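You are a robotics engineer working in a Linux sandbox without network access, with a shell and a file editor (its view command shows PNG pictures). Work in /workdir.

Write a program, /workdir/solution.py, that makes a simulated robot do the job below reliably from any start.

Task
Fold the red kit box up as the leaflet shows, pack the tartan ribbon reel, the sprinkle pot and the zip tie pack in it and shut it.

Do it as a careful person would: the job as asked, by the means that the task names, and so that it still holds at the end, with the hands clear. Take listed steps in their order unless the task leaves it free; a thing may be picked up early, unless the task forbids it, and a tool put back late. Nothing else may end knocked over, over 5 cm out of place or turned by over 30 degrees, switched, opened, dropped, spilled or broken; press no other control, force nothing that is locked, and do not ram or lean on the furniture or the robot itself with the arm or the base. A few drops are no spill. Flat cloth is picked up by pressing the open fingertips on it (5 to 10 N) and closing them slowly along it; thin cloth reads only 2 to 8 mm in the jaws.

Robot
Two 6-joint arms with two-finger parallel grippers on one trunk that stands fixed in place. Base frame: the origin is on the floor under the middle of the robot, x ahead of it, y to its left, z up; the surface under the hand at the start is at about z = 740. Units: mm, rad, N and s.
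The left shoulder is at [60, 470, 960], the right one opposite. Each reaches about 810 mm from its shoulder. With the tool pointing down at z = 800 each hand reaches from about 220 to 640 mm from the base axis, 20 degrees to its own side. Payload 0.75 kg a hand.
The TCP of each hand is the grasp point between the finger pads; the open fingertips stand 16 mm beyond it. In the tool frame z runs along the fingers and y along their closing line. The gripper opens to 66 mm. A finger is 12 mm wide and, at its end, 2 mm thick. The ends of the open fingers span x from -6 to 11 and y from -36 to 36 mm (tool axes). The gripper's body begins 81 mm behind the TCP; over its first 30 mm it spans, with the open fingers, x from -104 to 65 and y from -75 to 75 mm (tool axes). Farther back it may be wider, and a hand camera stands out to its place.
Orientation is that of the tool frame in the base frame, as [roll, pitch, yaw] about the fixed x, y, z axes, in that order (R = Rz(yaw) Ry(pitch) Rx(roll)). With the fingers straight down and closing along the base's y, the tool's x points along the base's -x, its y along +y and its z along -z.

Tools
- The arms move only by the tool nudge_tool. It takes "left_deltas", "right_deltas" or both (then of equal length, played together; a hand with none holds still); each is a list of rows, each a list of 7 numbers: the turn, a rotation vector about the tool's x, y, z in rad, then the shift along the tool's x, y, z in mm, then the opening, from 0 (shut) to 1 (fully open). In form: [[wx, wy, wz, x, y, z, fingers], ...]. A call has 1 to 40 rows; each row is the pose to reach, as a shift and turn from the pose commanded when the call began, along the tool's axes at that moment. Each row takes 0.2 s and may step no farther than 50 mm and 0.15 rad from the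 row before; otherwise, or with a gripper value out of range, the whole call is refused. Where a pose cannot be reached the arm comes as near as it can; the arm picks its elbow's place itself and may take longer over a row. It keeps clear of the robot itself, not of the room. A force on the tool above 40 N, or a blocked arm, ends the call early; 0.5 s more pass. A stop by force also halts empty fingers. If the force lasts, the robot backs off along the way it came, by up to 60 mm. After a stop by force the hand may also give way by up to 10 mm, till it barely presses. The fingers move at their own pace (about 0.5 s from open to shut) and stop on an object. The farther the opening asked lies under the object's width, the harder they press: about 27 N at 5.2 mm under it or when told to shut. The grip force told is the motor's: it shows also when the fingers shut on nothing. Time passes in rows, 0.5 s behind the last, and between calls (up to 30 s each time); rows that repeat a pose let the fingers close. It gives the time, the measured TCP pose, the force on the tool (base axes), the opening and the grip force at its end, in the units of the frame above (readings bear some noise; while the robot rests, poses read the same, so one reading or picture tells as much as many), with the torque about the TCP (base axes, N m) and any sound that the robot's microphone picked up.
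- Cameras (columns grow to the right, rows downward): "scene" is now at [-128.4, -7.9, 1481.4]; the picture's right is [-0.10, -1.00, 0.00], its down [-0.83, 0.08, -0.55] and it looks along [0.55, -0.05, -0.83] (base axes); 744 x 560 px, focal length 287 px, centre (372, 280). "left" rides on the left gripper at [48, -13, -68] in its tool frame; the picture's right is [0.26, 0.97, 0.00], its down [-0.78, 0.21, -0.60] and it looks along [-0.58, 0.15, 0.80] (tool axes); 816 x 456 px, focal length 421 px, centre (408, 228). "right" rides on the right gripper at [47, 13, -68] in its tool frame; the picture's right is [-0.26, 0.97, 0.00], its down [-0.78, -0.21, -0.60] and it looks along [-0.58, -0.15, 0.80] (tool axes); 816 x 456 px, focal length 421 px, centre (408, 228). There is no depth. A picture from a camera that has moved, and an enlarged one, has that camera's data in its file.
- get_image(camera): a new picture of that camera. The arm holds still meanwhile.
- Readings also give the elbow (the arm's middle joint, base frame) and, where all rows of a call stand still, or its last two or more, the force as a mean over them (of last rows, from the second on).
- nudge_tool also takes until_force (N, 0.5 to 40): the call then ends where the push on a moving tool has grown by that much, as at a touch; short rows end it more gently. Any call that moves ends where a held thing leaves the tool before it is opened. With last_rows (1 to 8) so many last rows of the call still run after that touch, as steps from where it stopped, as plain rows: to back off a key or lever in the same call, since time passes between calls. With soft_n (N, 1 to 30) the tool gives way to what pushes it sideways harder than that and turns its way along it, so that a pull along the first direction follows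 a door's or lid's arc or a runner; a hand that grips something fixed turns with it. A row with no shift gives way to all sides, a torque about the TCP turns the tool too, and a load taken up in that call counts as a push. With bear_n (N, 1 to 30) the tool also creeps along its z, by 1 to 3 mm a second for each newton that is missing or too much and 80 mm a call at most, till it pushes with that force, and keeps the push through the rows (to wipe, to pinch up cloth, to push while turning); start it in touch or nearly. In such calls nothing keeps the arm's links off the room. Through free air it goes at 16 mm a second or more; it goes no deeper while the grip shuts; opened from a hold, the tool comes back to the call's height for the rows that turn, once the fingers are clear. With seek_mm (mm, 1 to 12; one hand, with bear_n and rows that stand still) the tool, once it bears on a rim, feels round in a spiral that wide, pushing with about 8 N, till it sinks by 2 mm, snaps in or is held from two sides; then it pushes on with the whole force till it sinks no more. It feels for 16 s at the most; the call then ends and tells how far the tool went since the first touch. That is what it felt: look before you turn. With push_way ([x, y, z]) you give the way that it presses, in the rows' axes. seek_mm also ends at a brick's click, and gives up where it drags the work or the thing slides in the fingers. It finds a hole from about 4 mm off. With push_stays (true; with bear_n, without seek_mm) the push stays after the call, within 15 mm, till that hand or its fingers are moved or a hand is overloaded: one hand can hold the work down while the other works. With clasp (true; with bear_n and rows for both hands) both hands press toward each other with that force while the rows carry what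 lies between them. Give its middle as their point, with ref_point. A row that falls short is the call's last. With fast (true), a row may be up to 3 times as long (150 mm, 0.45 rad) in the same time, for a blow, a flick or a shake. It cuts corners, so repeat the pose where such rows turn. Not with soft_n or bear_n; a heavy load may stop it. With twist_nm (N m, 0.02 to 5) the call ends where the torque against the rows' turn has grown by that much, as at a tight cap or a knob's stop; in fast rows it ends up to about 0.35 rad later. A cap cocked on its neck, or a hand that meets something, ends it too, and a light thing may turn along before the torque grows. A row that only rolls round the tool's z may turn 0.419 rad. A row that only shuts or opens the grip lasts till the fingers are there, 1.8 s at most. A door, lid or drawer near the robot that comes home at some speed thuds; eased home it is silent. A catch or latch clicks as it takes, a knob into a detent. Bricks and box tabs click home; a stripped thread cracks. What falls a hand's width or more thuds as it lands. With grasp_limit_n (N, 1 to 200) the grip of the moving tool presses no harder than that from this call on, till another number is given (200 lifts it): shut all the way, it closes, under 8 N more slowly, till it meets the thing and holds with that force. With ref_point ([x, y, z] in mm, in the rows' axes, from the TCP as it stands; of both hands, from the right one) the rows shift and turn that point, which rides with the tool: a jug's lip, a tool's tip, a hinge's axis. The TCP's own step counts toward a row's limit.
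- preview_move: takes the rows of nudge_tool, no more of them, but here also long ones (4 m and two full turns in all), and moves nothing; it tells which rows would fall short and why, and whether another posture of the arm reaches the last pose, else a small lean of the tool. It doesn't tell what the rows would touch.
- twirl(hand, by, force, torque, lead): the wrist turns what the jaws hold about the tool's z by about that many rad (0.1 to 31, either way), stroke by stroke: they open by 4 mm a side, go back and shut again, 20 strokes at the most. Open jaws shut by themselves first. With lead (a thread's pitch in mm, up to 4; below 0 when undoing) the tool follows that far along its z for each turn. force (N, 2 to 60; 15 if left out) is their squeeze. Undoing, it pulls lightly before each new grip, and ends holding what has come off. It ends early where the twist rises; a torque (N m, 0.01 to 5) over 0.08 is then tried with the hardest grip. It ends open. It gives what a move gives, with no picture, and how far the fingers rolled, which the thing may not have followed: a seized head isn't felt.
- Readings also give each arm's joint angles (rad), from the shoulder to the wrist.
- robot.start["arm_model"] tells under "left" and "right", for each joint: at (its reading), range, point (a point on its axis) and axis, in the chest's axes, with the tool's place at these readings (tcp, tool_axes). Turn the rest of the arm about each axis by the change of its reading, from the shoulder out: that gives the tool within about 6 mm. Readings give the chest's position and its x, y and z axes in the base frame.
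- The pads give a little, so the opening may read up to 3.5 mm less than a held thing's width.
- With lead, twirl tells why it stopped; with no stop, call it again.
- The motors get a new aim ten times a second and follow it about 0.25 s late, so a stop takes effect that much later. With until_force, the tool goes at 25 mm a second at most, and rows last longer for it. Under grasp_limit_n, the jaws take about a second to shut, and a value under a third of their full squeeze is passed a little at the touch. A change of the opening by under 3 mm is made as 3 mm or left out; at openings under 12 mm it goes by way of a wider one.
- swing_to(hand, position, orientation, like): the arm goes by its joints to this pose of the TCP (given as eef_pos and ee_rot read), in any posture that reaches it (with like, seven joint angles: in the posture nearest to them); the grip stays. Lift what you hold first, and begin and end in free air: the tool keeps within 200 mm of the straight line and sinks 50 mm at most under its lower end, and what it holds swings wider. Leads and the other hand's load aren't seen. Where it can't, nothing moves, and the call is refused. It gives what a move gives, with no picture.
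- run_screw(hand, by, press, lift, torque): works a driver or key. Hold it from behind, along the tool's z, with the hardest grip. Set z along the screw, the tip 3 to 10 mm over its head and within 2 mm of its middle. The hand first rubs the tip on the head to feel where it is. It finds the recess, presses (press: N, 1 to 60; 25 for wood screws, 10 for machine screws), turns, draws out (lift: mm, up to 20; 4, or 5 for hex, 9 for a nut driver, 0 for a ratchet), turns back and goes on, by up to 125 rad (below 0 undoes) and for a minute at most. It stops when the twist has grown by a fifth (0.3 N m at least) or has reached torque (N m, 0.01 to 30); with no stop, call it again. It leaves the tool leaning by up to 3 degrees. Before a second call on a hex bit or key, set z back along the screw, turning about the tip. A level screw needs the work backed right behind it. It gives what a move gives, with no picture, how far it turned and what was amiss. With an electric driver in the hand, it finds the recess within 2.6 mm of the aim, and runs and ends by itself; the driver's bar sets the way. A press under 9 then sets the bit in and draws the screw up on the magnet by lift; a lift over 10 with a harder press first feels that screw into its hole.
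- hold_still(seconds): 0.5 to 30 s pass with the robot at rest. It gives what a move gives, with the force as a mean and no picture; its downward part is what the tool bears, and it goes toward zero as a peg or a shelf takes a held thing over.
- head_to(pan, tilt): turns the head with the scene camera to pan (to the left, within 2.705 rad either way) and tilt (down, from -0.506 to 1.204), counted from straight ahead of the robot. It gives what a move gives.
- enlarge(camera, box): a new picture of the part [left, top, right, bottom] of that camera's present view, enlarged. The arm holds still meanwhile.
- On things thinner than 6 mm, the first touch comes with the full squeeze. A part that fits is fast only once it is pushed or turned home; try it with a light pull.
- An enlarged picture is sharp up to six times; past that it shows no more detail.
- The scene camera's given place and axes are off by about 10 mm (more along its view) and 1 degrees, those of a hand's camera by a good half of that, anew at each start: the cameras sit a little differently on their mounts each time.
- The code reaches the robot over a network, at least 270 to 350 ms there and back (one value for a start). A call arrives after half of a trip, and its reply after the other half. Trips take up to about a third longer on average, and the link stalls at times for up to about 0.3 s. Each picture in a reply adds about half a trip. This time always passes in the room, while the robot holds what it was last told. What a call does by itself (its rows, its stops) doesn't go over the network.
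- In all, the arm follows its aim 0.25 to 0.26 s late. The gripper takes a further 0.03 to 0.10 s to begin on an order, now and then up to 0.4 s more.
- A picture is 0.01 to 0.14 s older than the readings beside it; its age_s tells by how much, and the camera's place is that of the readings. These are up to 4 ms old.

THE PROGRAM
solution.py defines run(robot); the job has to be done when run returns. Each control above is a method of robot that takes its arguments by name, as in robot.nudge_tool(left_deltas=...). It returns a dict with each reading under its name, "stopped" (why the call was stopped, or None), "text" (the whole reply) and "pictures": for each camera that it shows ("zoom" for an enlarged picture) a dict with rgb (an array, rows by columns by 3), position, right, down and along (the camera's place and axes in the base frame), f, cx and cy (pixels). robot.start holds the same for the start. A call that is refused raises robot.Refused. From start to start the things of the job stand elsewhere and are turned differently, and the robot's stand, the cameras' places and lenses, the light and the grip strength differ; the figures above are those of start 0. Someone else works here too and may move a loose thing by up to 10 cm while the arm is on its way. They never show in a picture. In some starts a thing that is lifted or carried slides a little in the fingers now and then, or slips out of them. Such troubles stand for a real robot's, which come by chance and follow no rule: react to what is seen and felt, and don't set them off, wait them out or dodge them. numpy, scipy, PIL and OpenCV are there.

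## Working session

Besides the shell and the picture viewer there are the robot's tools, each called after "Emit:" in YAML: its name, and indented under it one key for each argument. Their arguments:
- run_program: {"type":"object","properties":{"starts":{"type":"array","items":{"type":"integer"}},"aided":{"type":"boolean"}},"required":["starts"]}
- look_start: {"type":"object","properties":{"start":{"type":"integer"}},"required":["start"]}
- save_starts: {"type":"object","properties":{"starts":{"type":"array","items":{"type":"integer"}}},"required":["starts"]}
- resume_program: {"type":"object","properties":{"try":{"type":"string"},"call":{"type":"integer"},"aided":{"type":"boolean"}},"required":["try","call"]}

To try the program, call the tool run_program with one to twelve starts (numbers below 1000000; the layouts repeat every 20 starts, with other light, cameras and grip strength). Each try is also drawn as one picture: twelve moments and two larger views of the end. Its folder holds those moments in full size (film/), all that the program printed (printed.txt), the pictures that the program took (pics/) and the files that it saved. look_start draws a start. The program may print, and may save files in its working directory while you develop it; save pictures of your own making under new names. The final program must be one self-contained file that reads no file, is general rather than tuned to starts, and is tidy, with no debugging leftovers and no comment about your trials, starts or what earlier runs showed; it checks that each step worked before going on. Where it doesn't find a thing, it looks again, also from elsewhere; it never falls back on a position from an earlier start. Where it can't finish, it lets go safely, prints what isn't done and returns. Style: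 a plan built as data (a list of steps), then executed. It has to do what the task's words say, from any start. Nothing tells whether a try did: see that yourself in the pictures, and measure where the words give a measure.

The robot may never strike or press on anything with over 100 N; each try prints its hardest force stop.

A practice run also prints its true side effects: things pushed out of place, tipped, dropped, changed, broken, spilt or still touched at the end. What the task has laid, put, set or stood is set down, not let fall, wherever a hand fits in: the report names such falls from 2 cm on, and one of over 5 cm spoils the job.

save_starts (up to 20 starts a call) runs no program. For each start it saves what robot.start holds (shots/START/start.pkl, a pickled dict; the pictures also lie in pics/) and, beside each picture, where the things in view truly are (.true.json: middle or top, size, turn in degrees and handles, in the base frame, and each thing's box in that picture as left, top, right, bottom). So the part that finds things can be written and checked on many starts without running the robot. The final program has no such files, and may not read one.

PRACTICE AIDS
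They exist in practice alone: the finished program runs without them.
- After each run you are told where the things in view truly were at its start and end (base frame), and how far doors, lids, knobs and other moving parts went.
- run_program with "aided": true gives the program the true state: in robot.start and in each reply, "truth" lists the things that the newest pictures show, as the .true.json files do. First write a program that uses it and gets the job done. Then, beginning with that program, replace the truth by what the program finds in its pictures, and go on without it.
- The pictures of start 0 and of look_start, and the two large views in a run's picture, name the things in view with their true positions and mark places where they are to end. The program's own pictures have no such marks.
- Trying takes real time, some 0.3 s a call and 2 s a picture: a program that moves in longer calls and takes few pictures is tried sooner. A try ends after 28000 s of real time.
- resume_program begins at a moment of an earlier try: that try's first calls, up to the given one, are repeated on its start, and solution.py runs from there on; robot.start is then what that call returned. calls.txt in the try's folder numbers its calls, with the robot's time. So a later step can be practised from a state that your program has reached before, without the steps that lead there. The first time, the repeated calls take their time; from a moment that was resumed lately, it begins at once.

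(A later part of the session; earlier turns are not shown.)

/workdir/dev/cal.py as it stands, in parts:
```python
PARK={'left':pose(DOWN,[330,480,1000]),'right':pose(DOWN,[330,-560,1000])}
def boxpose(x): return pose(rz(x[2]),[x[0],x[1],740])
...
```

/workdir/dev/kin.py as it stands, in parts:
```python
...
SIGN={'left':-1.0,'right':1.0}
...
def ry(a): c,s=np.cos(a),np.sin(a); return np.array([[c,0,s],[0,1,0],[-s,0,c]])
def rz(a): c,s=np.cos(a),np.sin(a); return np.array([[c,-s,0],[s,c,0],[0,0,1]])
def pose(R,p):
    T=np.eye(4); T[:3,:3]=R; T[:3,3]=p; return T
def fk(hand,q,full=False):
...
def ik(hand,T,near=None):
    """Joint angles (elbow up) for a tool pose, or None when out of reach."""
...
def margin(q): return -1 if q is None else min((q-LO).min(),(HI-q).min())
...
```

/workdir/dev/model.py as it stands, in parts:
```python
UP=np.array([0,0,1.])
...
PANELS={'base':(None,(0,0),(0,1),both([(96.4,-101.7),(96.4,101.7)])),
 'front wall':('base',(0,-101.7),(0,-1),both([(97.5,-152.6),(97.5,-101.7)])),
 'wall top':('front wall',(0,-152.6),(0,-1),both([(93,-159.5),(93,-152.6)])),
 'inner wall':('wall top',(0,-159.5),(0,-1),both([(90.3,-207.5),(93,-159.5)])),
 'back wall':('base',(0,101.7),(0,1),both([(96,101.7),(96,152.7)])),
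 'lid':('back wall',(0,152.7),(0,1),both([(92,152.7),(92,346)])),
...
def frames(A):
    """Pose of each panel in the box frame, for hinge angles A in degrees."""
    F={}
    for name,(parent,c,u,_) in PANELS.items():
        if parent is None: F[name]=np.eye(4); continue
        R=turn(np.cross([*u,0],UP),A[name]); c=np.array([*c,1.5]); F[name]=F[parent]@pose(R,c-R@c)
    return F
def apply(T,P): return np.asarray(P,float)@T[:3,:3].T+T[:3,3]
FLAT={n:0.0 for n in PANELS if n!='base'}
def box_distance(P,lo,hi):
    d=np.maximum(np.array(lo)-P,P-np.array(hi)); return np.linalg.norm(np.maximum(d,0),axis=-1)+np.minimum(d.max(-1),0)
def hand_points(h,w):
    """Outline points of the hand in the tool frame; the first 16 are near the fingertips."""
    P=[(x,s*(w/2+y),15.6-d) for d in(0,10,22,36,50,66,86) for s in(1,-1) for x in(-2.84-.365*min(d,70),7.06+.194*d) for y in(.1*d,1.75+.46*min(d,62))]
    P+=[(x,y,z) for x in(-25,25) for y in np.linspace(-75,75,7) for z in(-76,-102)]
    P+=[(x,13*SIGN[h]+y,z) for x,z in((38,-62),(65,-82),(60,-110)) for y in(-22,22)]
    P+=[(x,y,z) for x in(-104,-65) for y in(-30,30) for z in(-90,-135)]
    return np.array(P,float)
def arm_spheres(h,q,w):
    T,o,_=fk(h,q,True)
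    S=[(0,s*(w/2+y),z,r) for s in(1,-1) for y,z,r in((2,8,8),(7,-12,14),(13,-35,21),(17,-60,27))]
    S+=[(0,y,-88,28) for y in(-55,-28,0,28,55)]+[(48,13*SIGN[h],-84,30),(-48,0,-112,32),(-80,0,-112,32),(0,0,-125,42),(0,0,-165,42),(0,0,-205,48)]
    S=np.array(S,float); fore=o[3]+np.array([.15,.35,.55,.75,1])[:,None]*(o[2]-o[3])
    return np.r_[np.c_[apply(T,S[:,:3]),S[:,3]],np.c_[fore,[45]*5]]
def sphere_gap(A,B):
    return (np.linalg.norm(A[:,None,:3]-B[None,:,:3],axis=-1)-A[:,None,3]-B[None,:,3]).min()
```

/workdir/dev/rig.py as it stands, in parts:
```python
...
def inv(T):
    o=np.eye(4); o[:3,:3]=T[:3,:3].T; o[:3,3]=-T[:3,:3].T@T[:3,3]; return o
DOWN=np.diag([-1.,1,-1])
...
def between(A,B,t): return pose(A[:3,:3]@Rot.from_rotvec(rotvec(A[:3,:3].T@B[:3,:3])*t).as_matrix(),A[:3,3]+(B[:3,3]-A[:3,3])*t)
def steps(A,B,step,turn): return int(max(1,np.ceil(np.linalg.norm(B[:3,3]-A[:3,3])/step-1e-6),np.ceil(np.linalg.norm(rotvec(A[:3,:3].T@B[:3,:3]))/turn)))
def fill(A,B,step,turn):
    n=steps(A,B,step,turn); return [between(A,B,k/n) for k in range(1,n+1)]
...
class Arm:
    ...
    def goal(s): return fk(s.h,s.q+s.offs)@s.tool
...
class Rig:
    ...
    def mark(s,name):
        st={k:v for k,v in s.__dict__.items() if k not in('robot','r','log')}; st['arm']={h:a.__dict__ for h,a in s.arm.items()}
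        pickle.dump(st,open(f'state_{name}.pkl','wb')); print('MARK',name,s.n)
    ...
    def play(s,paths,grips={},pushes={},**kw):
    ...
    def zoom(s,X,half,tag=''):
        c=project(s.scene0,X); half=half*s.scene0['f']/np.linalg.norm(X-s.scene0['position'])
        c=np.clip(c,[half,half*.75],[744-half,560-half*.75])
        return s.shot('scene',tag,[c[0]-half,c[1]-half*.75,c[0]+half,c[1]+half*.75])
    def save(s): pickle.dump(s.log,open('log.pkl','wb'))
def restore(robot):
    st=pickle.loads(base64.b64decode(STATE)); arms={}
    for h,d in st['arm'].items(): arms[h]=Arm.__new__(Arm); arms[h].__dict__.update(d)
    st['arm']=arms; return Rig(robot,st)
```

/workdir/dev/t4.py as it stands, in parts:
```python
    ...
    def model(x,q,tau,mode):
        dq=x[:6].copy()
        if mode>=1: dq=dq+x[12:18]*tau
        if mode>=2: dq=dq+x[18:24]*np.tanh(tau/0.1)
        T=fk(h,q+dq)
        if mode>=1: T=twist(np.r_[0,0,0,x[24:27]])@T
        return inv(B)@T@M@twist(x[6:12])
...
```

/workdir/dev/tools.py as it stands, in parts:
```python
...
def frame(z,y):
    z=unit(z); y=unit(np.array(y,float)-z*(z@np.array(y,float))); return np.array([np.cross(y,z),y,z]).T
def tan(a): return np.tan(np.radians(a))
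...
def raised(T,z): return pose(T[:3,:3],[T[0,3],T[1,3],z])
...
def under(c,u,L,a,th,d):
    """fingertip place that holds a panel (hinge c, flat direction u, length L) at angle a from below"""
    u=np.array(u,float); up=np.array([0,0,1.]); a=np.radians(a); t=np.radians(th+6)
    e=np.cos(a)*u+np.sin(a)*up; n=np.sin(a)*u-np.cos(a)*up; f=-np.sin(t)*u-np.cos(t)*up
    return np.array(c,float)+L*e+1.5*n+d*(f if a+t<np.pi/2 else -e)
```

View /workdir/pics/m.png

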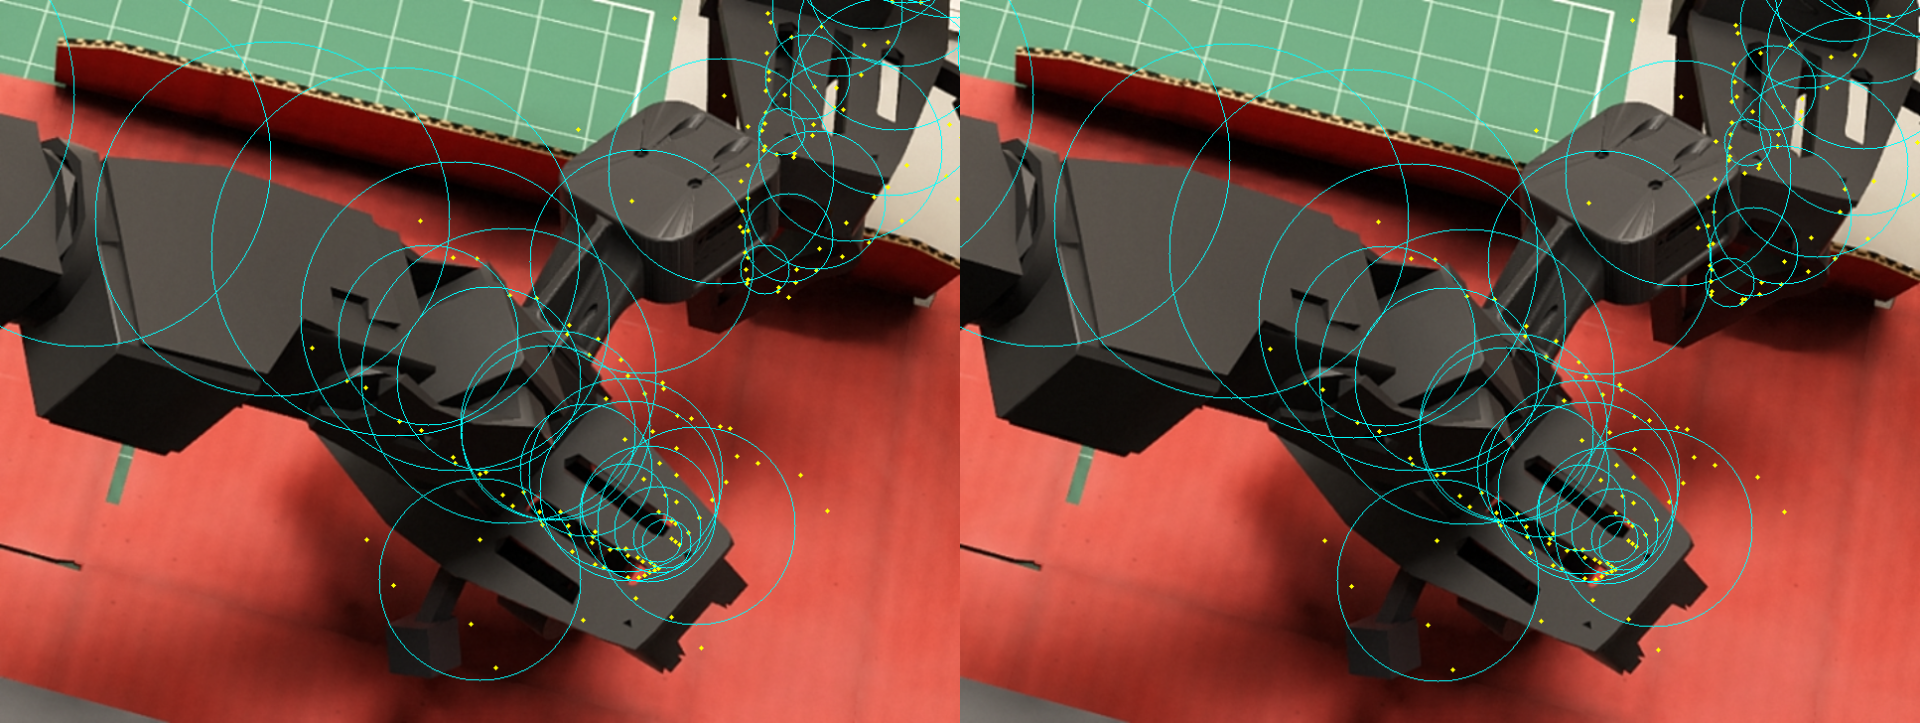

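```bash
cd /workdir && cat > dev/plan.py <<'E'
from collections import namedtuple
from itertools import product
TABLE=740.0
Key=namedtuple('Key','T gap push step rest')
OTHER={'left':'right','right':'left'}
class Stuck(Exception): pass
def key(R,p,off,gap,push=(0,0,0),step=6,rest=0):
    """Tool pose in the box frame that has the tool point off at p."""
    return Key(pose(R,np.array(p,float)-R@np.array(off,float)),gap,np.array(push,float),step,rest)
def tip(gap,side=0): return np.array([2.1,side*gap/2,15.6])
def shoulder(h): return np.array([60,-470*SIGN[h],960.])
def room_gap(g,h,T,w,skip=(),A=None):
    """Least distance of the hand from the platform, the things on the table and the raised panels."""
    P=apply(T,hand_points(h,w))
    d=[box_distance(P,(-400,-700,0),(176,700,833)).min(),P[24:,2].min()-TABLE]
    d+=[box_distance(apply(inv(F),P),lo,hi).min() for F,lo,hi in g.things.values()]
    Q=apply(inv(g.B),P)
    for name,F in frames(A or g.A).items():
        O=np.array(PANELS[name][3])
        if name not in skip and apply(F,np.c_[O,np.full(len(O),3)])[:,2].max()>8:
            d.append(box_distance(apply(inv(F),Q),[*O.min(0),0],[*O.max(0),3]).min())
    return min(d)
def strain(h,q):
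    """How awkward a posture is; infinite where it is of no use."""
    if q is None or margin(q)<0.1 or q[2]<0.5 or q[4]<0.25: return np.inf
    return (max(0,1.2-q[2])/0.35)**2+(max(0,0.55-q[4])/0.2)**2+(max(0,0.35-margin(q))/0.2)**2+(max(0,abs(q[3])-0.8)/0.6)**2
def rate(g,h,keys,skip=(),least=4):
    cost=0; spheres=[]; last=None; gap=np.inf
    for k in keys[::max(1,len(keys)//7)]+keys[-1:]:
        T=g.B@k.T; q=ik(h,T); cost=max(cost,strain(h,q))
        if cost==np.inf or(last is not None and np.abs(q-last)[[3,5]].max()>2): return np.inf,None
        gap=min(gap,room_gap(g,h,T,k.gap,skip))
        if gap<least: return np.inf,None
        spheres.append(arm_spheres(h,q,k.gap)); last=q
    return cost+(max(0,16-gap)/6)**2,np.concatenate(spheres)
def ranked(g,options,skip=(),least=4,count=40):
    out=[]
    for h,keys,cost,tag in options:
        c,S=rate(g,h,keys,skip,least)
        if c<np.inf: out.append((c+cost,h,keys,tag,S))
    return sorted(out,key=lambda o:o[0])[:count]
def apart(A,B):
    gap=sphere_gap(A,B); return np.inf if gap<6 else(max(0,35-gap)/12)**2
def best_pair(work,holds,extra=lambda w,h:0):
    best=(np.inf,None,None)
    for w,h in product(work,holds):
        c=w[0]+h[0]
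        if w[1]!=h[1] and c<best[0]:
            c+=extra(w[3],h[3])
            if c<best[0]: c+=apart(w[4],h[4])
            if c<best[0]: best=(c,w,h)
    if best[1] is None: raise Stuck('no posture for the two hands')
    print('  pair',round(best[0],1),[(o[1],round(o[0],1),o[3]) for o in best[1:]],round(sphere_gap(best[1][4],best[2][4])))
    return best[1],best[2]
def joint_path(h,qa,qb):
    n=int(max(np.abs(qa-qb).max()/0.11,steps(fk(h,qa),fk(h,qb),38,0.125)))+1
    return [fk(h,qa+(qb-qa)*k/n) for k in range(1,n+1)]
def lifted(T,dz): return pose(T[:3,:3],T[:3,3]+dz*UP)
def route(g,h,T,w):
    """A free way to T: up, across by the joints, down."""
    a=g.arm[h]; o=g.arm[OTHER[h]]; other=arm_spheres(o.h,o.q+o.offs,66*o.grip); G=a.goal()
    def free(P,room=14): return all(room_gap(g,h,X,w)>room and sphere_gap(arm_spheres(h,ik(h,X),w),other)>8 for X in P[:-1])
    for via in([],[SIDE[h]],[PARK[h]]):
        for z in(0,810,840,870,910,960,1020,1080):
            ends=[raised(G,max(z,G[2,3]))]+[raised(V,max(z,V[2,3])) for V in via]+[raised(T,max(z,T[2,3]))]; Q=[ik(h,E) for E in ends]
            if any(margin(q)<0.06 or q[2]<0.3 for q in Q) or(z==0 and min(G[2,3],T[2,3])<810): continue
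            P=[X for qa,qb in zip(Q,Q[1:]) for X in joint_path(h,qa,qb)]
            if free(P): return fill(G,ends[0],25,.1)+P+fill(ends[-1],T,22,.1)
    raise Stuck(f'no free way for the {h} hand')
SIDE={'left':pose(DOWN,[340,260,960]),'right':pose(DOWN,[340,-380,960])}
def go(g,h,T,gap,rest=0):
    a=g.arm[h]; P=route(g,h,T,max(gap,66*a.grip))+[T]*rest
    g.play({h:P},{h:[a.grip]*2+[gap/66]},{h:np.zeros(3)})
def rows(g,h,keys):
    a=g.arm[h]; P=[]; W=[]; F=[]; T=a.goal(); w=66*a.grip; f=a.push
    for k in keys:
        E=g.B@k.T; e=g.B[:3,:3]@k.push; n=max(steps(T,E,k.step,k.step/90),int(np.linalg.norm(e-f)/6+.99))
        for t in np.minimum(np.arange(1,n+1+k.rest)/n,1): P.append(between(T,E,t)); W.append((w+(k.gap-w)*t)/66); F.append(f+(e-f)*t)
        T,w,f=E,k.gap,e
    return P,W,F
def stroke(g,h,keys,**kw):
    P,W,F=rows(g,h,keys); g.play({h:P},{h:W},{h:F},**kw)
def reach(g,h,keys): go(g,h,g.B@keys[0].T,keys[0].gap)
def leaning(lean,toward,flip):
    """Tool orientation leaning back toward a bearing in the box frame, closing across the lean."""
    d=np.array([np.cos(np.radians(toward)),np.sin(np.radians(toward)),0]); return frame(-d*tan(lean)-UP,flip*np.cross(UP,d))
def hold_keys(R,p,gap,force):
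    low=(R@np.array([[-2.84,7.06],[0,0],[15.6,15.6]]))[2].argmin(); off=[(-2.84,7.06)[low],0,15.6]
    return [key(R,[*p,22],off,gap),key(R,[*p,4],off,gap),key(R,[*p,3],off,gap,(0,0,-force))]
def holds(g,hands,spots,force,gap=60,count=60):
    out=[]
    for h,p in product(hands,spots):
        d=(inv(g.B)@[*shoulder(h),1])[:2]-p; home=np.degrees(np.arctan2(d[1],d[0]))
        out+=[(h,hold_keys(leaning(lean,home+swing,flip),p,gap,force),(lean/45)**2,(p,lean,swing,flip)) for lean,swing,flip in product((12,24,34,44),(-45,-20,0,25),(1,-1))]
    return ranked(g,out,count=count*len(spots))
def press(g,hold):
    h,keys=hold[1:3]; reach(g,h,keys); stroke(g,h,keys[1:])
def let_go(g,h,dz=25):
    a=g.arm[h]; T=inv(g.B)@a.goal(); z=np.zeros(3)
    stroke(g,h,[Key(T,66*a.grip,z,6,0),Key(lifted(T,dz),66*a.grip,z,12,0)])
def truth(g,tag='',show=True):
    g.zoom((g.B@[0,40,0,1])[:3],290,tag); T={t['name'][12:]:t for t in g.log[-1]['truth'] if t['name'].startswith('red kit box')}
    for n,t in T.items():
        if 'now' in t: g.A[n]=t['now']
    F=frames(g.A); X=np.array([apply(F[n],[*PANELS[n][1],1.5]) if 'wing' not in n and 'ear' not in n else None for n in T if n in FLAT and 'wing' not in n and 'ear' not in n]+[[0,0,1.5]]*('' in T))
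    Y=np.array([T[n]['pivot'] for n in T if n in FLAT and 'wing' not in n and 'ear' not in n]+([T['']['centre']] if '' in T else []))
    x=np.r_[g.B[:2,3],np.arctan2(g.B[1,0],g.B[0,0])]
    if len(X)>1: x=least_squares(lambda x:(apply(boxpose(x),X)-Y)[:,:2].ravel(),x).x; g.B=boxpose(x)
    if show: print(tag,x[:2].round(1),round(np.degrees(x[2])%360,1),T.get('',{}).get('tilt'),{n.replace('right','R').replace('left','L').replace(' ',''):round(a) for n,a in g.A.items() if abs(a)>.5},'unseen',[n for n in FLAT if n not in T and abs(g.A[n])>.5])
def cheat_things(g,leaf,tray):
    g.things={'leaflet':(pose(rz(np.radians(leaf[2]-270))@ry(np.radians(20)),[leaf[0]-118,leaf[1],TABLE]),(0,-215,-5),(60,215,285)),
              'tray':(pose(rz(np.radians(tray[2])),[tray[0],tray[1],TABLE]),(-140,-80,0),(140,80,12)),
              'items':(pose(rz(np.radians(tray[2])),[tray[0],tray[1],TABLE]),(-118,-56,0),(118,56,31))}
E
cat > dev/moves.py <<'E'
def side_keys(s,y,lean,flip):
    c=np.array([s*96.4,y,1.5]); u=np.array([s,0,0.]); L=50.2
    R=frame(-u*tan(3)-[0,tan(lean),0]-UP,flip*u); low=(R@np.array([[-2.84,7.06],[0,0],[15.6,15.6]]))[2].argmin()
    off=lambda gap:[(-2.84,7.06)[low],flip*gap/2,15.6]
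    edge=lambda a:c+L*(np.cos(np.radians(a))*u+np.sin(np.radians(a))*UP)-2.5*UP
    K=lambda p,push=(0,0,0),step=6,gap=66,rest=0:key(R,p,off(gap),gap,push,step,rest)
    first=[K(edge(0)+9*u+20*UP),K(edge(0)+8*u,-5*UP,4,rest=1),K(edge(0),-13*u-6*UP,2,rest=1)]
    first+=[K(edge(a),-13*u,2.5) for a in(4,12,20,28,34)]+[K(edge(24),-7*u,4),K(edge(18)+3*u,step=4),K(edge(0)+5*u+4*UP,rest=1)]
    second=[K(under(c,u,L,a,3,12),-3*(np.sin(np.radians(max(a,60)))*u-np.cos(np.radians(max(a,90)))*UP),5,gap=66-a/5) for a in(15,30,45,60,75,90,105,120,135)]
    second+=[second[-1]._replace(rest=2)]+[K(under(c,u,L,a,3,12),step=10,gap=40) for a in(110,85,60)]+[K(c+30*u+62*UP,step=10,gap=40)]
    return first,second
def fold_side(g,name):
    s=1 if name=='right' else -1; skip=[name+n for n in(' side',' front ear',' back ear')]; ys=(-80,-40,0,40,80)
    work=[(h,sum(side_keys(s,y,lean*SIGN[h],flip),[]),(lean/10)**2,(y,lean*SIGN[h],flip)) for h,y,lean,flip in product(SIGN,ys,(0,8,16),(1,-1))]
    w,hold=best_pair(ranked(g,work,skip,least=2),holds(g,SIGN,[(-s*x,y) for y in ys for x in(45,)],24),lambda w,h:((w[0]-h[0][1])/15)**2)
    press(g,hold); h=w[1]; first,second=side_keys(s,*w[3]); reach(g,h,first); stroke(g,h,first[1:]); truth(g,'broken')
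    stroke(g,h,second); truth(g,name+' side'); let_go(g,hold[1])
def ear_keys(g,name,end,lean,toward,flip):
    s=1 if name=='right' else -1; F=frames(g.A)[name+' side']; e=1 if end=='back' else -1
    R=leaning(lean,toward,flip); c=apply(F,[s*126,e*98.3,1.5]); out=np.array([0,e,0.]); inward=F[:3,2]
    at=lambda a,r=42:c+r*(np.cos(np.radians(a))*out+np.sin(np.radians(a))*inward)
    start=g.A[f'{name} {end} ear']
    K=lambda p,step=9,rest=0:key(R,p,tip(0),0,step=step,rest=rest)
    return [K(at(start-28)+35*UP),K(at(start-28))]+[K(at(a)) for a in np.linspace(start-10,146,8)]+[K(at(146),rest=1),K(at(115)),K(at(85)),K(at(60)),K(at(60)+35*UP,14)]
def fold_ear(g,name,end):
    skip=[name+' side',f'{name} {end} ear']; work=[]; e=1 if end=='back' else -1; s=1 if name=='right' else -1
    for h in SIGN:
        d=(inv(g.B)@[*shoulder(h),1])[:2]-[s*80,e*98]; home=np.degrees(np.arctan2(d[1],d[0]))
        work+=[(h,ear_keys(g,name,end,lean,home+swing,flip),(lean/20)**2,(lean,swing,flip)) for lean,swing,flip in product((3,15,27),(-40,0,40),(1,-1))]
    w,hold=best_pair(ranked(g,work,skip),holds(g,SIGN,[(0,-e*y) for y in(0,50)]+[(-s*30,-e*50)],16))
    press(g,hold); reach(g,w[1],w[2]); stroke(g,w[1],w[2][1:]); truth(g,f'{name} {end} ear'); let_go(g,hold[1])
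E
cat > mk.sh <<'E'
#!/bin/bash
# mk.sh main.py [state.pkl]
cd /workdir
( cat dev/kin.py dev/flat.py dev/rig.py dev/fing.py dev/cal.py dev/tools.py dev/model.py dev/plan.py dev/moves.py; if [ -n "$2" ]; then echo "STATE='$(base64 -w0 $2)'"; fi; cat $1 ) > solution.py
python3 -m py_compile solution.py
E
cat > dev/e12.py <<'E'
def run(robot):
    g=restore(robot); g.A=dict(FLAT); cheat_things(g,(682,-47,269),(399,225,178))
    try:
        for n in('left','right'): fold_side(g,n); g.mark(n)
        for n,e in product(('left','right'),('front','back')): fold_ear(g,n,e)
        g.mark('ears')
    finally: g.save()
E
cat > dev/dry.py <<'E'
# dry run of solution.py with a fake robot: planning only
import time,sys
exec(open('solution.py').read())
class Fake:
    start={}
    def __getattr__(s,n): return lambda **k:{'t':0,'text':'','stopped':None,'pictures':{}}
SET={'side':75,'ear':85}
def truth(g,tag='',show=True):
    if tag in g.A: g.A[tag]=SET.get(tag.split()[-1],45)
    print(tag,g.n,round(time.time()-t0,1))
Rig.mark=lambda s,n:None; Rig.save=lambda s:None; Rig.shot=lambda s,*a,**k:None
t0=time.time(); run(Fake())
E
./mk.sh dev/e12.py runs/011_start14/state_cal.pkl && python3 dev/dry.py
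```

```text
  pair 4.1 [('right', np.float64(0.8), (40, 8.0, 1)), ('left', np.float64(1.6), ((45, 40), 44, 25, -1))] 19
  # 38 ['']
  # 39 ['']
  # 40 ['']
  # 41 ['']
broken 41 1.3
  # 42 ['']
left side 42 1.4
  # 43 ['']
  pair 14.3 [('right', np.float64(4.3), (0, 8.0, 1)), ('left', np.float64(0.9), ((-45, -40), 34, -20, 1))] 18
  # 44 ['']
  # 45 ['']
  # 46 ['']
  # 47 ['']
broken 47 3.8
  # 48 ['']
right side 48 3.9
  # 49 ['']
  pair 2.1 [('left', np.float64(2.0), (27, 0, -1)), ('right', np.float64(0.1), ((30, 50), 12, -20, 1))] 51
  # 50 ['']
  # 51 ['']
  # 52 ['']
  # 53 ['']
left front ear 53 4.6
  # 54 ['']
  pair 0.2 [('right', 0.0, (3, -40, -1)), ('left', np.float64(0.2), ((30, -50), 12, 25, 1))] 36
  # 55 ['']
  # 56 ['']
  # 57 ['']
  # 58 ['']
left back ear 58 5.6
  # 59 ['']
  pair 1.1 [('left', np.float64(0.8), (15, 40, -1)), ('right', np.float64(0.1), ((0, 50), 12, 0, -1))] 29
  # 60 ['']
  # 61 ['']
  # 62 ['']
  # 63 ['']
right front ear 63 6.6
  # 64 ['']
  pair 1.6 [('right', np.float64(1.2), (15, 40, -1)), ('left', np.float64(0.4), ((0, -50), 24, 0, -1))] 33
  # 65 ['']
  # 66 ['']
  # 67 ['']
  # 68 ['']
right back ear 68 7.3
  # 69 ['']
```

```bash
cd /workdir && python3 - <<'E'
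import re
s=open('dev/moves.py').read()
s=s.replace("def side_keys(s,y,lean,flip):","def side_keys(s,y,lean,flip,later):")
s=s.replace("K(edge(18)+3*u,step=4),K(edge(0)+5*u+4*UP,rest=1)]","K(edge(18)+3*u,step=4),K(edge(10)+7*u,step=4)]\n    c[1]=later; first+=[K(edge(0)+7*u+4*UP,step=10,rest=1)]")
s=s.replace("work=[(h,sum(side_keys(s,y,lean*SIGN[h],flip),[]),(lean/10)**2,(y,lean*SIGN[h],flip)) for h,y,lean,flip in product(SIGN,ys,(0,8,16),(1,-1))]",
"tags=[(h,(y,lean*SIGN[h],flip,np.clip(y+on*SIGN[h],-85,85))) for h,y,lean,flip,on in product(SIGN,ys,(0,8,16),(1,-1),(0,45))]\n    work=[(h,sum(side_keys(s,*t),[]),(t[1]/10)**2+abs(t[3]-t[0])/90,t) for h,t in tags]")
s=s.replace("least=2),","least=2,count=80),")
open('dev/moves.py','w').write(s)
s=open('dev/plan.py').read()
s=s.replace("print('  pair',round(best[0],1),[(o[1],round(o[0],1),o[3]) for o in best[1:]],round(sphere_gap(best[1][4],best[2][4])))","print('  pair %.1f'%best[0],*['%s %.1f %s'%(o[1][0],o[0],short(o[3])) for o in best[1:]],'gap',round(sphere_gap(best[1][4],best[2][4])))")
s+='''def short(t): return '('+','.join(short(v) for v in t)+')' if isinstance(t,(tuple,list,np.ndarray)) else t if isinstance(t,str) else '%g'%round(float(t),1)\n'''
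open('dev/plan.py','w').write(s)
s=open('dev/dry.py').read().replace("'text':''","'text':'t:'"); open('dev/dry.py','w').write(s)
E
./mk.sh dev/e12.py runs/011_start14/state_cal.pkl && python3 dev/dry.py | head -6
```

```text
  pair 2.9 r 1.3 (40,0,-1,85) l 1.6 ((45,40),44,25,-1) gap 34
broken 41 1.4
left side 42 1.4
  pair 10.7 r 4.9 (0,8,-1,45) l 3.8 ((-45,0),44,-20,1) gap 18
broken 48 4.6
right side 49 4.6
```

Emit:
resume_program:
  try: "011_start14"
  call: 37
  aided: true

```text
start 14: the program crashed; ended at 132 s after 8 calls; force stops 0; side effects: none; picture: runs/024_start14/film.png
truly, at the start (base frame, mm): red kit box middle [374.0, -83.0, 741.0], turned -180.0 degrees; tartan ribbon reel middle [309.0, 228.0, 756.0], turned -92.0 degrees; red kit box inside top [374.0, -85.0, 743.0], turned -180.0 degrees; sprinkle pot middle [394.0, 225.0, 757.0], turned -92.0 degrees; zip tie pack middle [479.0, 222.0, 754.0], turned -92.0 degrees; towel middle [480.0, 433.0, 761.0], its own corners [[614.0, 447.0, 742.0], [541.0, 495.0, 741.0], [345.0, 369.0, 763.0], [471.0, 448.0, 783.0]], 21% lying open; trims tray middle [399.0, 225.0, 746.0], turned -92.0 degrees; red kit box front wall middle [373.0, 44.0, 741.0], turned to -0.0 degrees (shut 90.0, open 0.0); red kit box right side middle [252.0, -84.0, 741.0], turned to 0.0 degrees (shut 90.0, open 0.0); red kit box wall top middle [373.0, 73.0, 741.0], turned to -0.0 degrees (shut 90.0, open 0.0); red kit box right front ear middle [251.0, 44.0, 741.0], turned to -0.0 degrees (shut 90.0, open 0.0); red kit box left side middle [496.0, -83.0, 741.0], turned to 0.0 degrees (shut 90.0, open 0.0); red kit box inner wall middle [373.0, 101.0, 741.0], turned to 0.0 degrees (shut 90.0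, open 0.0); red kit box back wall middle [375.0, -211.0, 741.0], turned to -0.0 degrees (shut 90.0, open 0.0); red kit box left front ear middle [495.0, 45.0, 741.0], turned to -0.0 degrees (shut 90.0, open 0.0); red kit box right back ear middle [253.0, -211.0, 741.0], turned to 0.0 degrees (shut 90.0, open 0.0)
truly, at the end (base frame, mm): red kit box middle [371.0, -87.0, 742.0], turned 179.0 degrees; tartan ribbon reel middle [309.0, 228.0, 756.0], turned -92.0 degrees; red kit box inside top [371.0, -89.0, 743.0], turned 179.0 degrees; sprinkle pot middle [394.0, 225.0, 757.0], turned -92.0 degrees; zip tie pack middle [479.0, 222.0, 754.0], turned -92.0 degrees; red kit box left back ear middle [478.0, -216.0, 764.0], turned to 0.0 degrees (shut 90.0, open 0.0); red kit box right side middle [249.0, -86.0, 742.0], turned to 0.0 degrees (shut 90.0, open 0.0); red kit box left side middle [479.0, -89.0, 764.0], turned to 61.5 degrees (shut 90.0, open 0.0); red kit box back wall middle [369.0, -215.0, 741.0], turned to -0.0 degrees (shut 90.0, open 0.0); red kit box right back ear middle [247.0, -213.0, 742.0], turned to 0.1 degrees (shut 90.0, open 0.0); red kit box front wall middle [372.0, 40.0, 742.0], turned to 0.1 degrees (shut 90.0, open 0.0); red kit box right front ear middle [250.0, 42.0, 742.0], turned to 0.0 degrees (shut 90.0, open 0.0); red kit box left lid wing middle [479.0, -342.0, 742.0], turned to 0.0 degrees (shut 90.0, open 0.0); red kit box wall top middle [373.0, 69.0, 742.0], turned to 0.0 degrees (shut 90.0, open 0.0); red kit box lid middle [367.0, -337.0, 741.0], turned to 0.0 degrees (shut 90.0, open 0.0); red kit box left front ear middle [481.0, 39.0, 764.0], turned to 0.0 degrees (shut 90.0, open 0.0)
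truly, parts that move: red kit box front wall turns from 90 (shut) to 0 (open) degrees: -0 at the start, -0 to 0.1 on the way, 0.1 at the end; red kit box right side turns from 90 (shut) to 0 (open) degrees: 0 at the start, 0 to 0 on the way, 0 at the end; red kit box wall top turns from 90 (shut) to 0 (open) degrees: -0 at the start, -0 to -0 on the way, 0 at the end; red kit box right front ear turns from 90 (shut) to 0 (open) degrees: -0 at the start, -0 to -0 on the way, 0 at the end; red kit box left side turns from 90 (shut) to 0 (open) degrees: 0 at the start, 0 to 61.5 on the way, 61.5 at the end; red kit box inner wall turns from 90 (shut) to 0 (open) degrees: 0 at the start, 0 to 0 on the way, -0 at the end; red kit box back wall turns from 90 (shut) to 0 (open) degrees: -0 at the start, -0 to -0 on the way, -0 at the end; red kit box left front ear turns from 90 (shut) to 0 (open) degrees: -0 at the start, -0 to -0 on the way, 0 at the end
  pair 2.9 r 1.3 (40,0,-1,85) l 1.6 ((45,40),44,25,-1) gap 34
broken [369.6 -85.7] 179.8 0 {'Lside': 5} unseen []
left side [369.1 -87.3] 179.3 0 {'Lside': 62} unseen []
MARK left 45
Traceback (most recent call last):
  File "solution.py", line 520, in run
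    for n in('left','right'): fold_side(g,n); g.mark(n)
                              ~~~~~~~~~^^^^^
  File "solution.py", line 499, in fold_side
    w,hold=best_pair(ranked(g,work,skip,least=2,count=80),holds(g,SIGN,[(-s*x,y) for y in ys for x in(45,)],24),lambda w,h:((w[0]-h[0][1])/15)**2)
           ~~~~~~~~~^^^^^^^^^^^^^^^^^^^^^^^^^^^^^^^^^^^^^^^^^^^^^^^^^^^^^^^^^^^^^^^^^^^^^^^^^^^^^^^^^^^^^^^^^^^^^^^^^^^^^^^^^^^^^^^^^^^^^^^^^^^^^^
  File "solution.py", line 420, in best_pair
    if best[1] is None: raise Stuck('no posture for the two hands')
                        ^^^^^^^^^^^^^^^^^^^^^^^^^^^^^^^^^^^^^^^^^^^
<run_path>.Stuck: no posture for the two hands
```

```bash
cd /workdir && ls -la . dev runs | head -120 && cat mk.sh
```

```text
.:
total 84
drwxr-xr-x  8 agent agent  4096 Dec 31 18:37 .
drwxr-xr-x 22 root  root   4096 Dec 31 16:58 ..
drwxr-xr-x  2 agent agent  4096 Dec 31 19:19 __pycache__
drwxr-xr-x  2 agent agent  4096 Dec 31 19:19 dev
-rw-r--r--  1 agent agent  1319 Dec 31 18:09 geo_truth.py
-rwxr-xr-x  1 agent agent   282 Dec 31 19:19 mk.sh
drwxr-xr-x  2 agent agent  4096 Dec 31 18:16 pics
drwxr-xr-x 26 agent agent  4096 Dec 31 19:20 runs
drwxr-xr-x 22 agent agent  4096 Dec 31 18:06 shots
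-rw-r--r--  1 agent agent 37142 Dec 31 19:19 solution.py
drwxr-xr-x  3 agent agent  4096 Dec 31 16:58 start0

dev:
total 5568
drwxr-xr-x 2 agent agent    4096 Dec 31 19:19 .
drwxr-xr-x 8 agent agent    4096 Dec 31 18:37 ..
-rw-r--r-- 1 agent agent    3016 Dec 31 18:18 base0.py
-rw-r--r-- 1 agent agent    3180 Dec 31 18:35 cal.py
-rw-r--r-- 1 agent agent     385 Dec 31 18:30 crop.py
-rw-r--r-- 1 agent agent     488 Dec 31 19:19 dry.py
-rw-r--r-- 1 agent agent    1991 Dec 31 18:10 e1.py
-rw-r--r-- 1 agent agent    1293 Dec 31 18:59 e10.py
-rw-r--r-- 1 agent agent    1321 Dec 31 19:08 e11.py
-rw-r--r-- 1 agent agent     291 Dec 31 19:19 e12.py
-rw-r--r-- 1 agent agent     793 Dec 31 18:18 e2.py
-rw-r--r-- 1 agent agent     819 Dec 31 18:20 e3.py
-rw-r--r-- 1 agent agent    1022 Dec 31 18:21 e4.py
-rw-r--r-- 1 agent agent     213 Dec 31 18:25 e5.py
-rw-r--r-- 1 agent agent    1023 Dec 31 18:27 e6.py
-rw-r--r-- 1 agent agent     949 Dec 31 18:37 e7.py
-rw-r--r-- 1 agent agent    1533 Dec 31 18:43 e8.py
-rw-r--r-- 1 agent agent    1417 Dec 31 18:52 e9.py
-rw-r--r-- 1 agent agent    1773 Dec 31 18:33 fing.py
-rw-r--r-- 1 agent agent    3792 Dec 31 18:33 flat.py
-rw-r--r-- 1 agent agent    2169 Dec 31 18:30 kin.py
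-rw-r--r-- 1 agent agent    2970 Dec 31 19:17 model.py
-rw-r--r-- 1 agent agent     780 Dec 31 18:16 mont.py
-rw-r--r-- 1 agent agent    2918 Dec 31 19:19 moves.py
-rw-r--r-- 1 agent agent 5529728 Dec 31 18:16 ortho.npy
-rw-r--r-- 1 agent agent    7163 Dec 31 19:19 plan.py
-rw-r--r-- 1 agent agent    6264 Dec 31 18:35 rig.py
-rw-r--r-- 1 agent agent     747 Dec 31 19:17 show.py
-rw-r--r-- 1 agent agent     597 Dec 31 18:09 t1.py
-rw-r--r-- 1 agent agent     836 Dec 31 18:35 t10.py
-rw-r--r-- 1 agent agent    1596 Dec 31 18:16 t2.py
-rw-r--r-- 1 agent agent     666 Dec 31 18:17 t3.py
-rw-r--r-- 1 agent agent    2367 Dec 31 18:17 t4.py
-rw-r--r-- 1 agent agent     856 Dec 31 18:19 t5.py
-rw-r--r-- 1 agent agent    1139 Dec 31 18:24 t6.py
-rw-r--r-- 1 agent agent     678 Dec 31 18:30 t7.py
-rw-r--r-- 1 agent agent     823 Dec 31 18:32 t8.py
-rw-r--r-- 1 agent agent    2158 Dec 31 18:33 t9.py
-rw-r--r-- 1 agent agent    2909 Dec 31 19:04 tools.py
-rw-r--r-- 1 agent agent     806 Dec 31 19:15 top.py

runs:
total 104
drwxr-xr-x 26 agent agent 4096 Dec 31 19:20 .
drwxr-xr-x  8 agent agent 4096 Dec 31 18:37 ..
drwxr-xr-x  4 agent agent 4096 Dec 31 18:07 002_start9
drwxr-xr-x  4 agent agent 4096 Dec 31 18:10 003_start14
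drwxr-xr-x  4 agent agent 4096 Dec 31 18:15 004_start14
drwxr-xr-x  4 agent agent 4096 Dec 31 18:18 005_start16
drwxr-xr-x  4 agent agent 4096 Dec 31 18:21 006_start14
drwxr-xr-x  4 agent agent 4096 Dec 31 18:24 007_start19
drwxr-xr-x  4 agent agent 4096 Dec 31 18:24 007_start5
drwxr-xr-x  4 agent agent 4096 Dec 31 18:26 008_start14
drwxr-xr-x  4 agent agent 4096 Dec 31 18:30 009_start14
drwxr-xr-x  4 agent agent 4096 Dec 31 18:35 010_start14
drwxr-xr-x  4 agent agent 4096 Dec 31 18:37 011_start14
drwxr-xr-x  4 agent agent 4096 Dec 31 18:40 012_start14
drwxr-xr-x  4 agent agent 4096 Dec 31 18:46 013_start14
drwxr-xr-x  4 agent agent 4096 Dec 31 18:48 014_start14
drwxr-xr-x  4 agent agent 4096 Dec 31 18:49 015_start14
drwxr-xr-x  4 agent agent 4096 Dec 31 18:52 016_start14
drwxr-xr-x  4 agent agent 4096 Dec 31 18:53 017_start14
drwxr-xr-x  4 agent agent 4096 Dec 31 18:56 018_start14
drwxr-xr-x  3 agent agent 4096 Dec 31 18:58 019_start14
drwxr-xr-x  4 agent agent 4096 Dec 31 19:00 020_start14
drwxr-xr-x  4 agent agent 4096 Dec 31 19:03 021_start14
drwxr-xr-x  4 agent agent 4096 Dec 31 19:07 022_start14
drwxr-xr-x  4 agent agent 4096 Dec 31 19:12 023_start14
drwxr-xr-x  4 agent agent 4096 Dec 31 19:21 024_start14
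#!/bin/bash
# mk.sh main.py [state.pkl]
cd /workdir
( cat dev/kin.py dev/flat.py dev/rig.py dev/fing.py dev/cal.py dev/tools.py dev/model.py dev/plan.py dev/moves.py; if [ -n "$2" ]; then echo "STATE='$(base64 -w0 $2)'"; fi; cat $1 ) > solution.py
python3 -m py_compile solution.py
```

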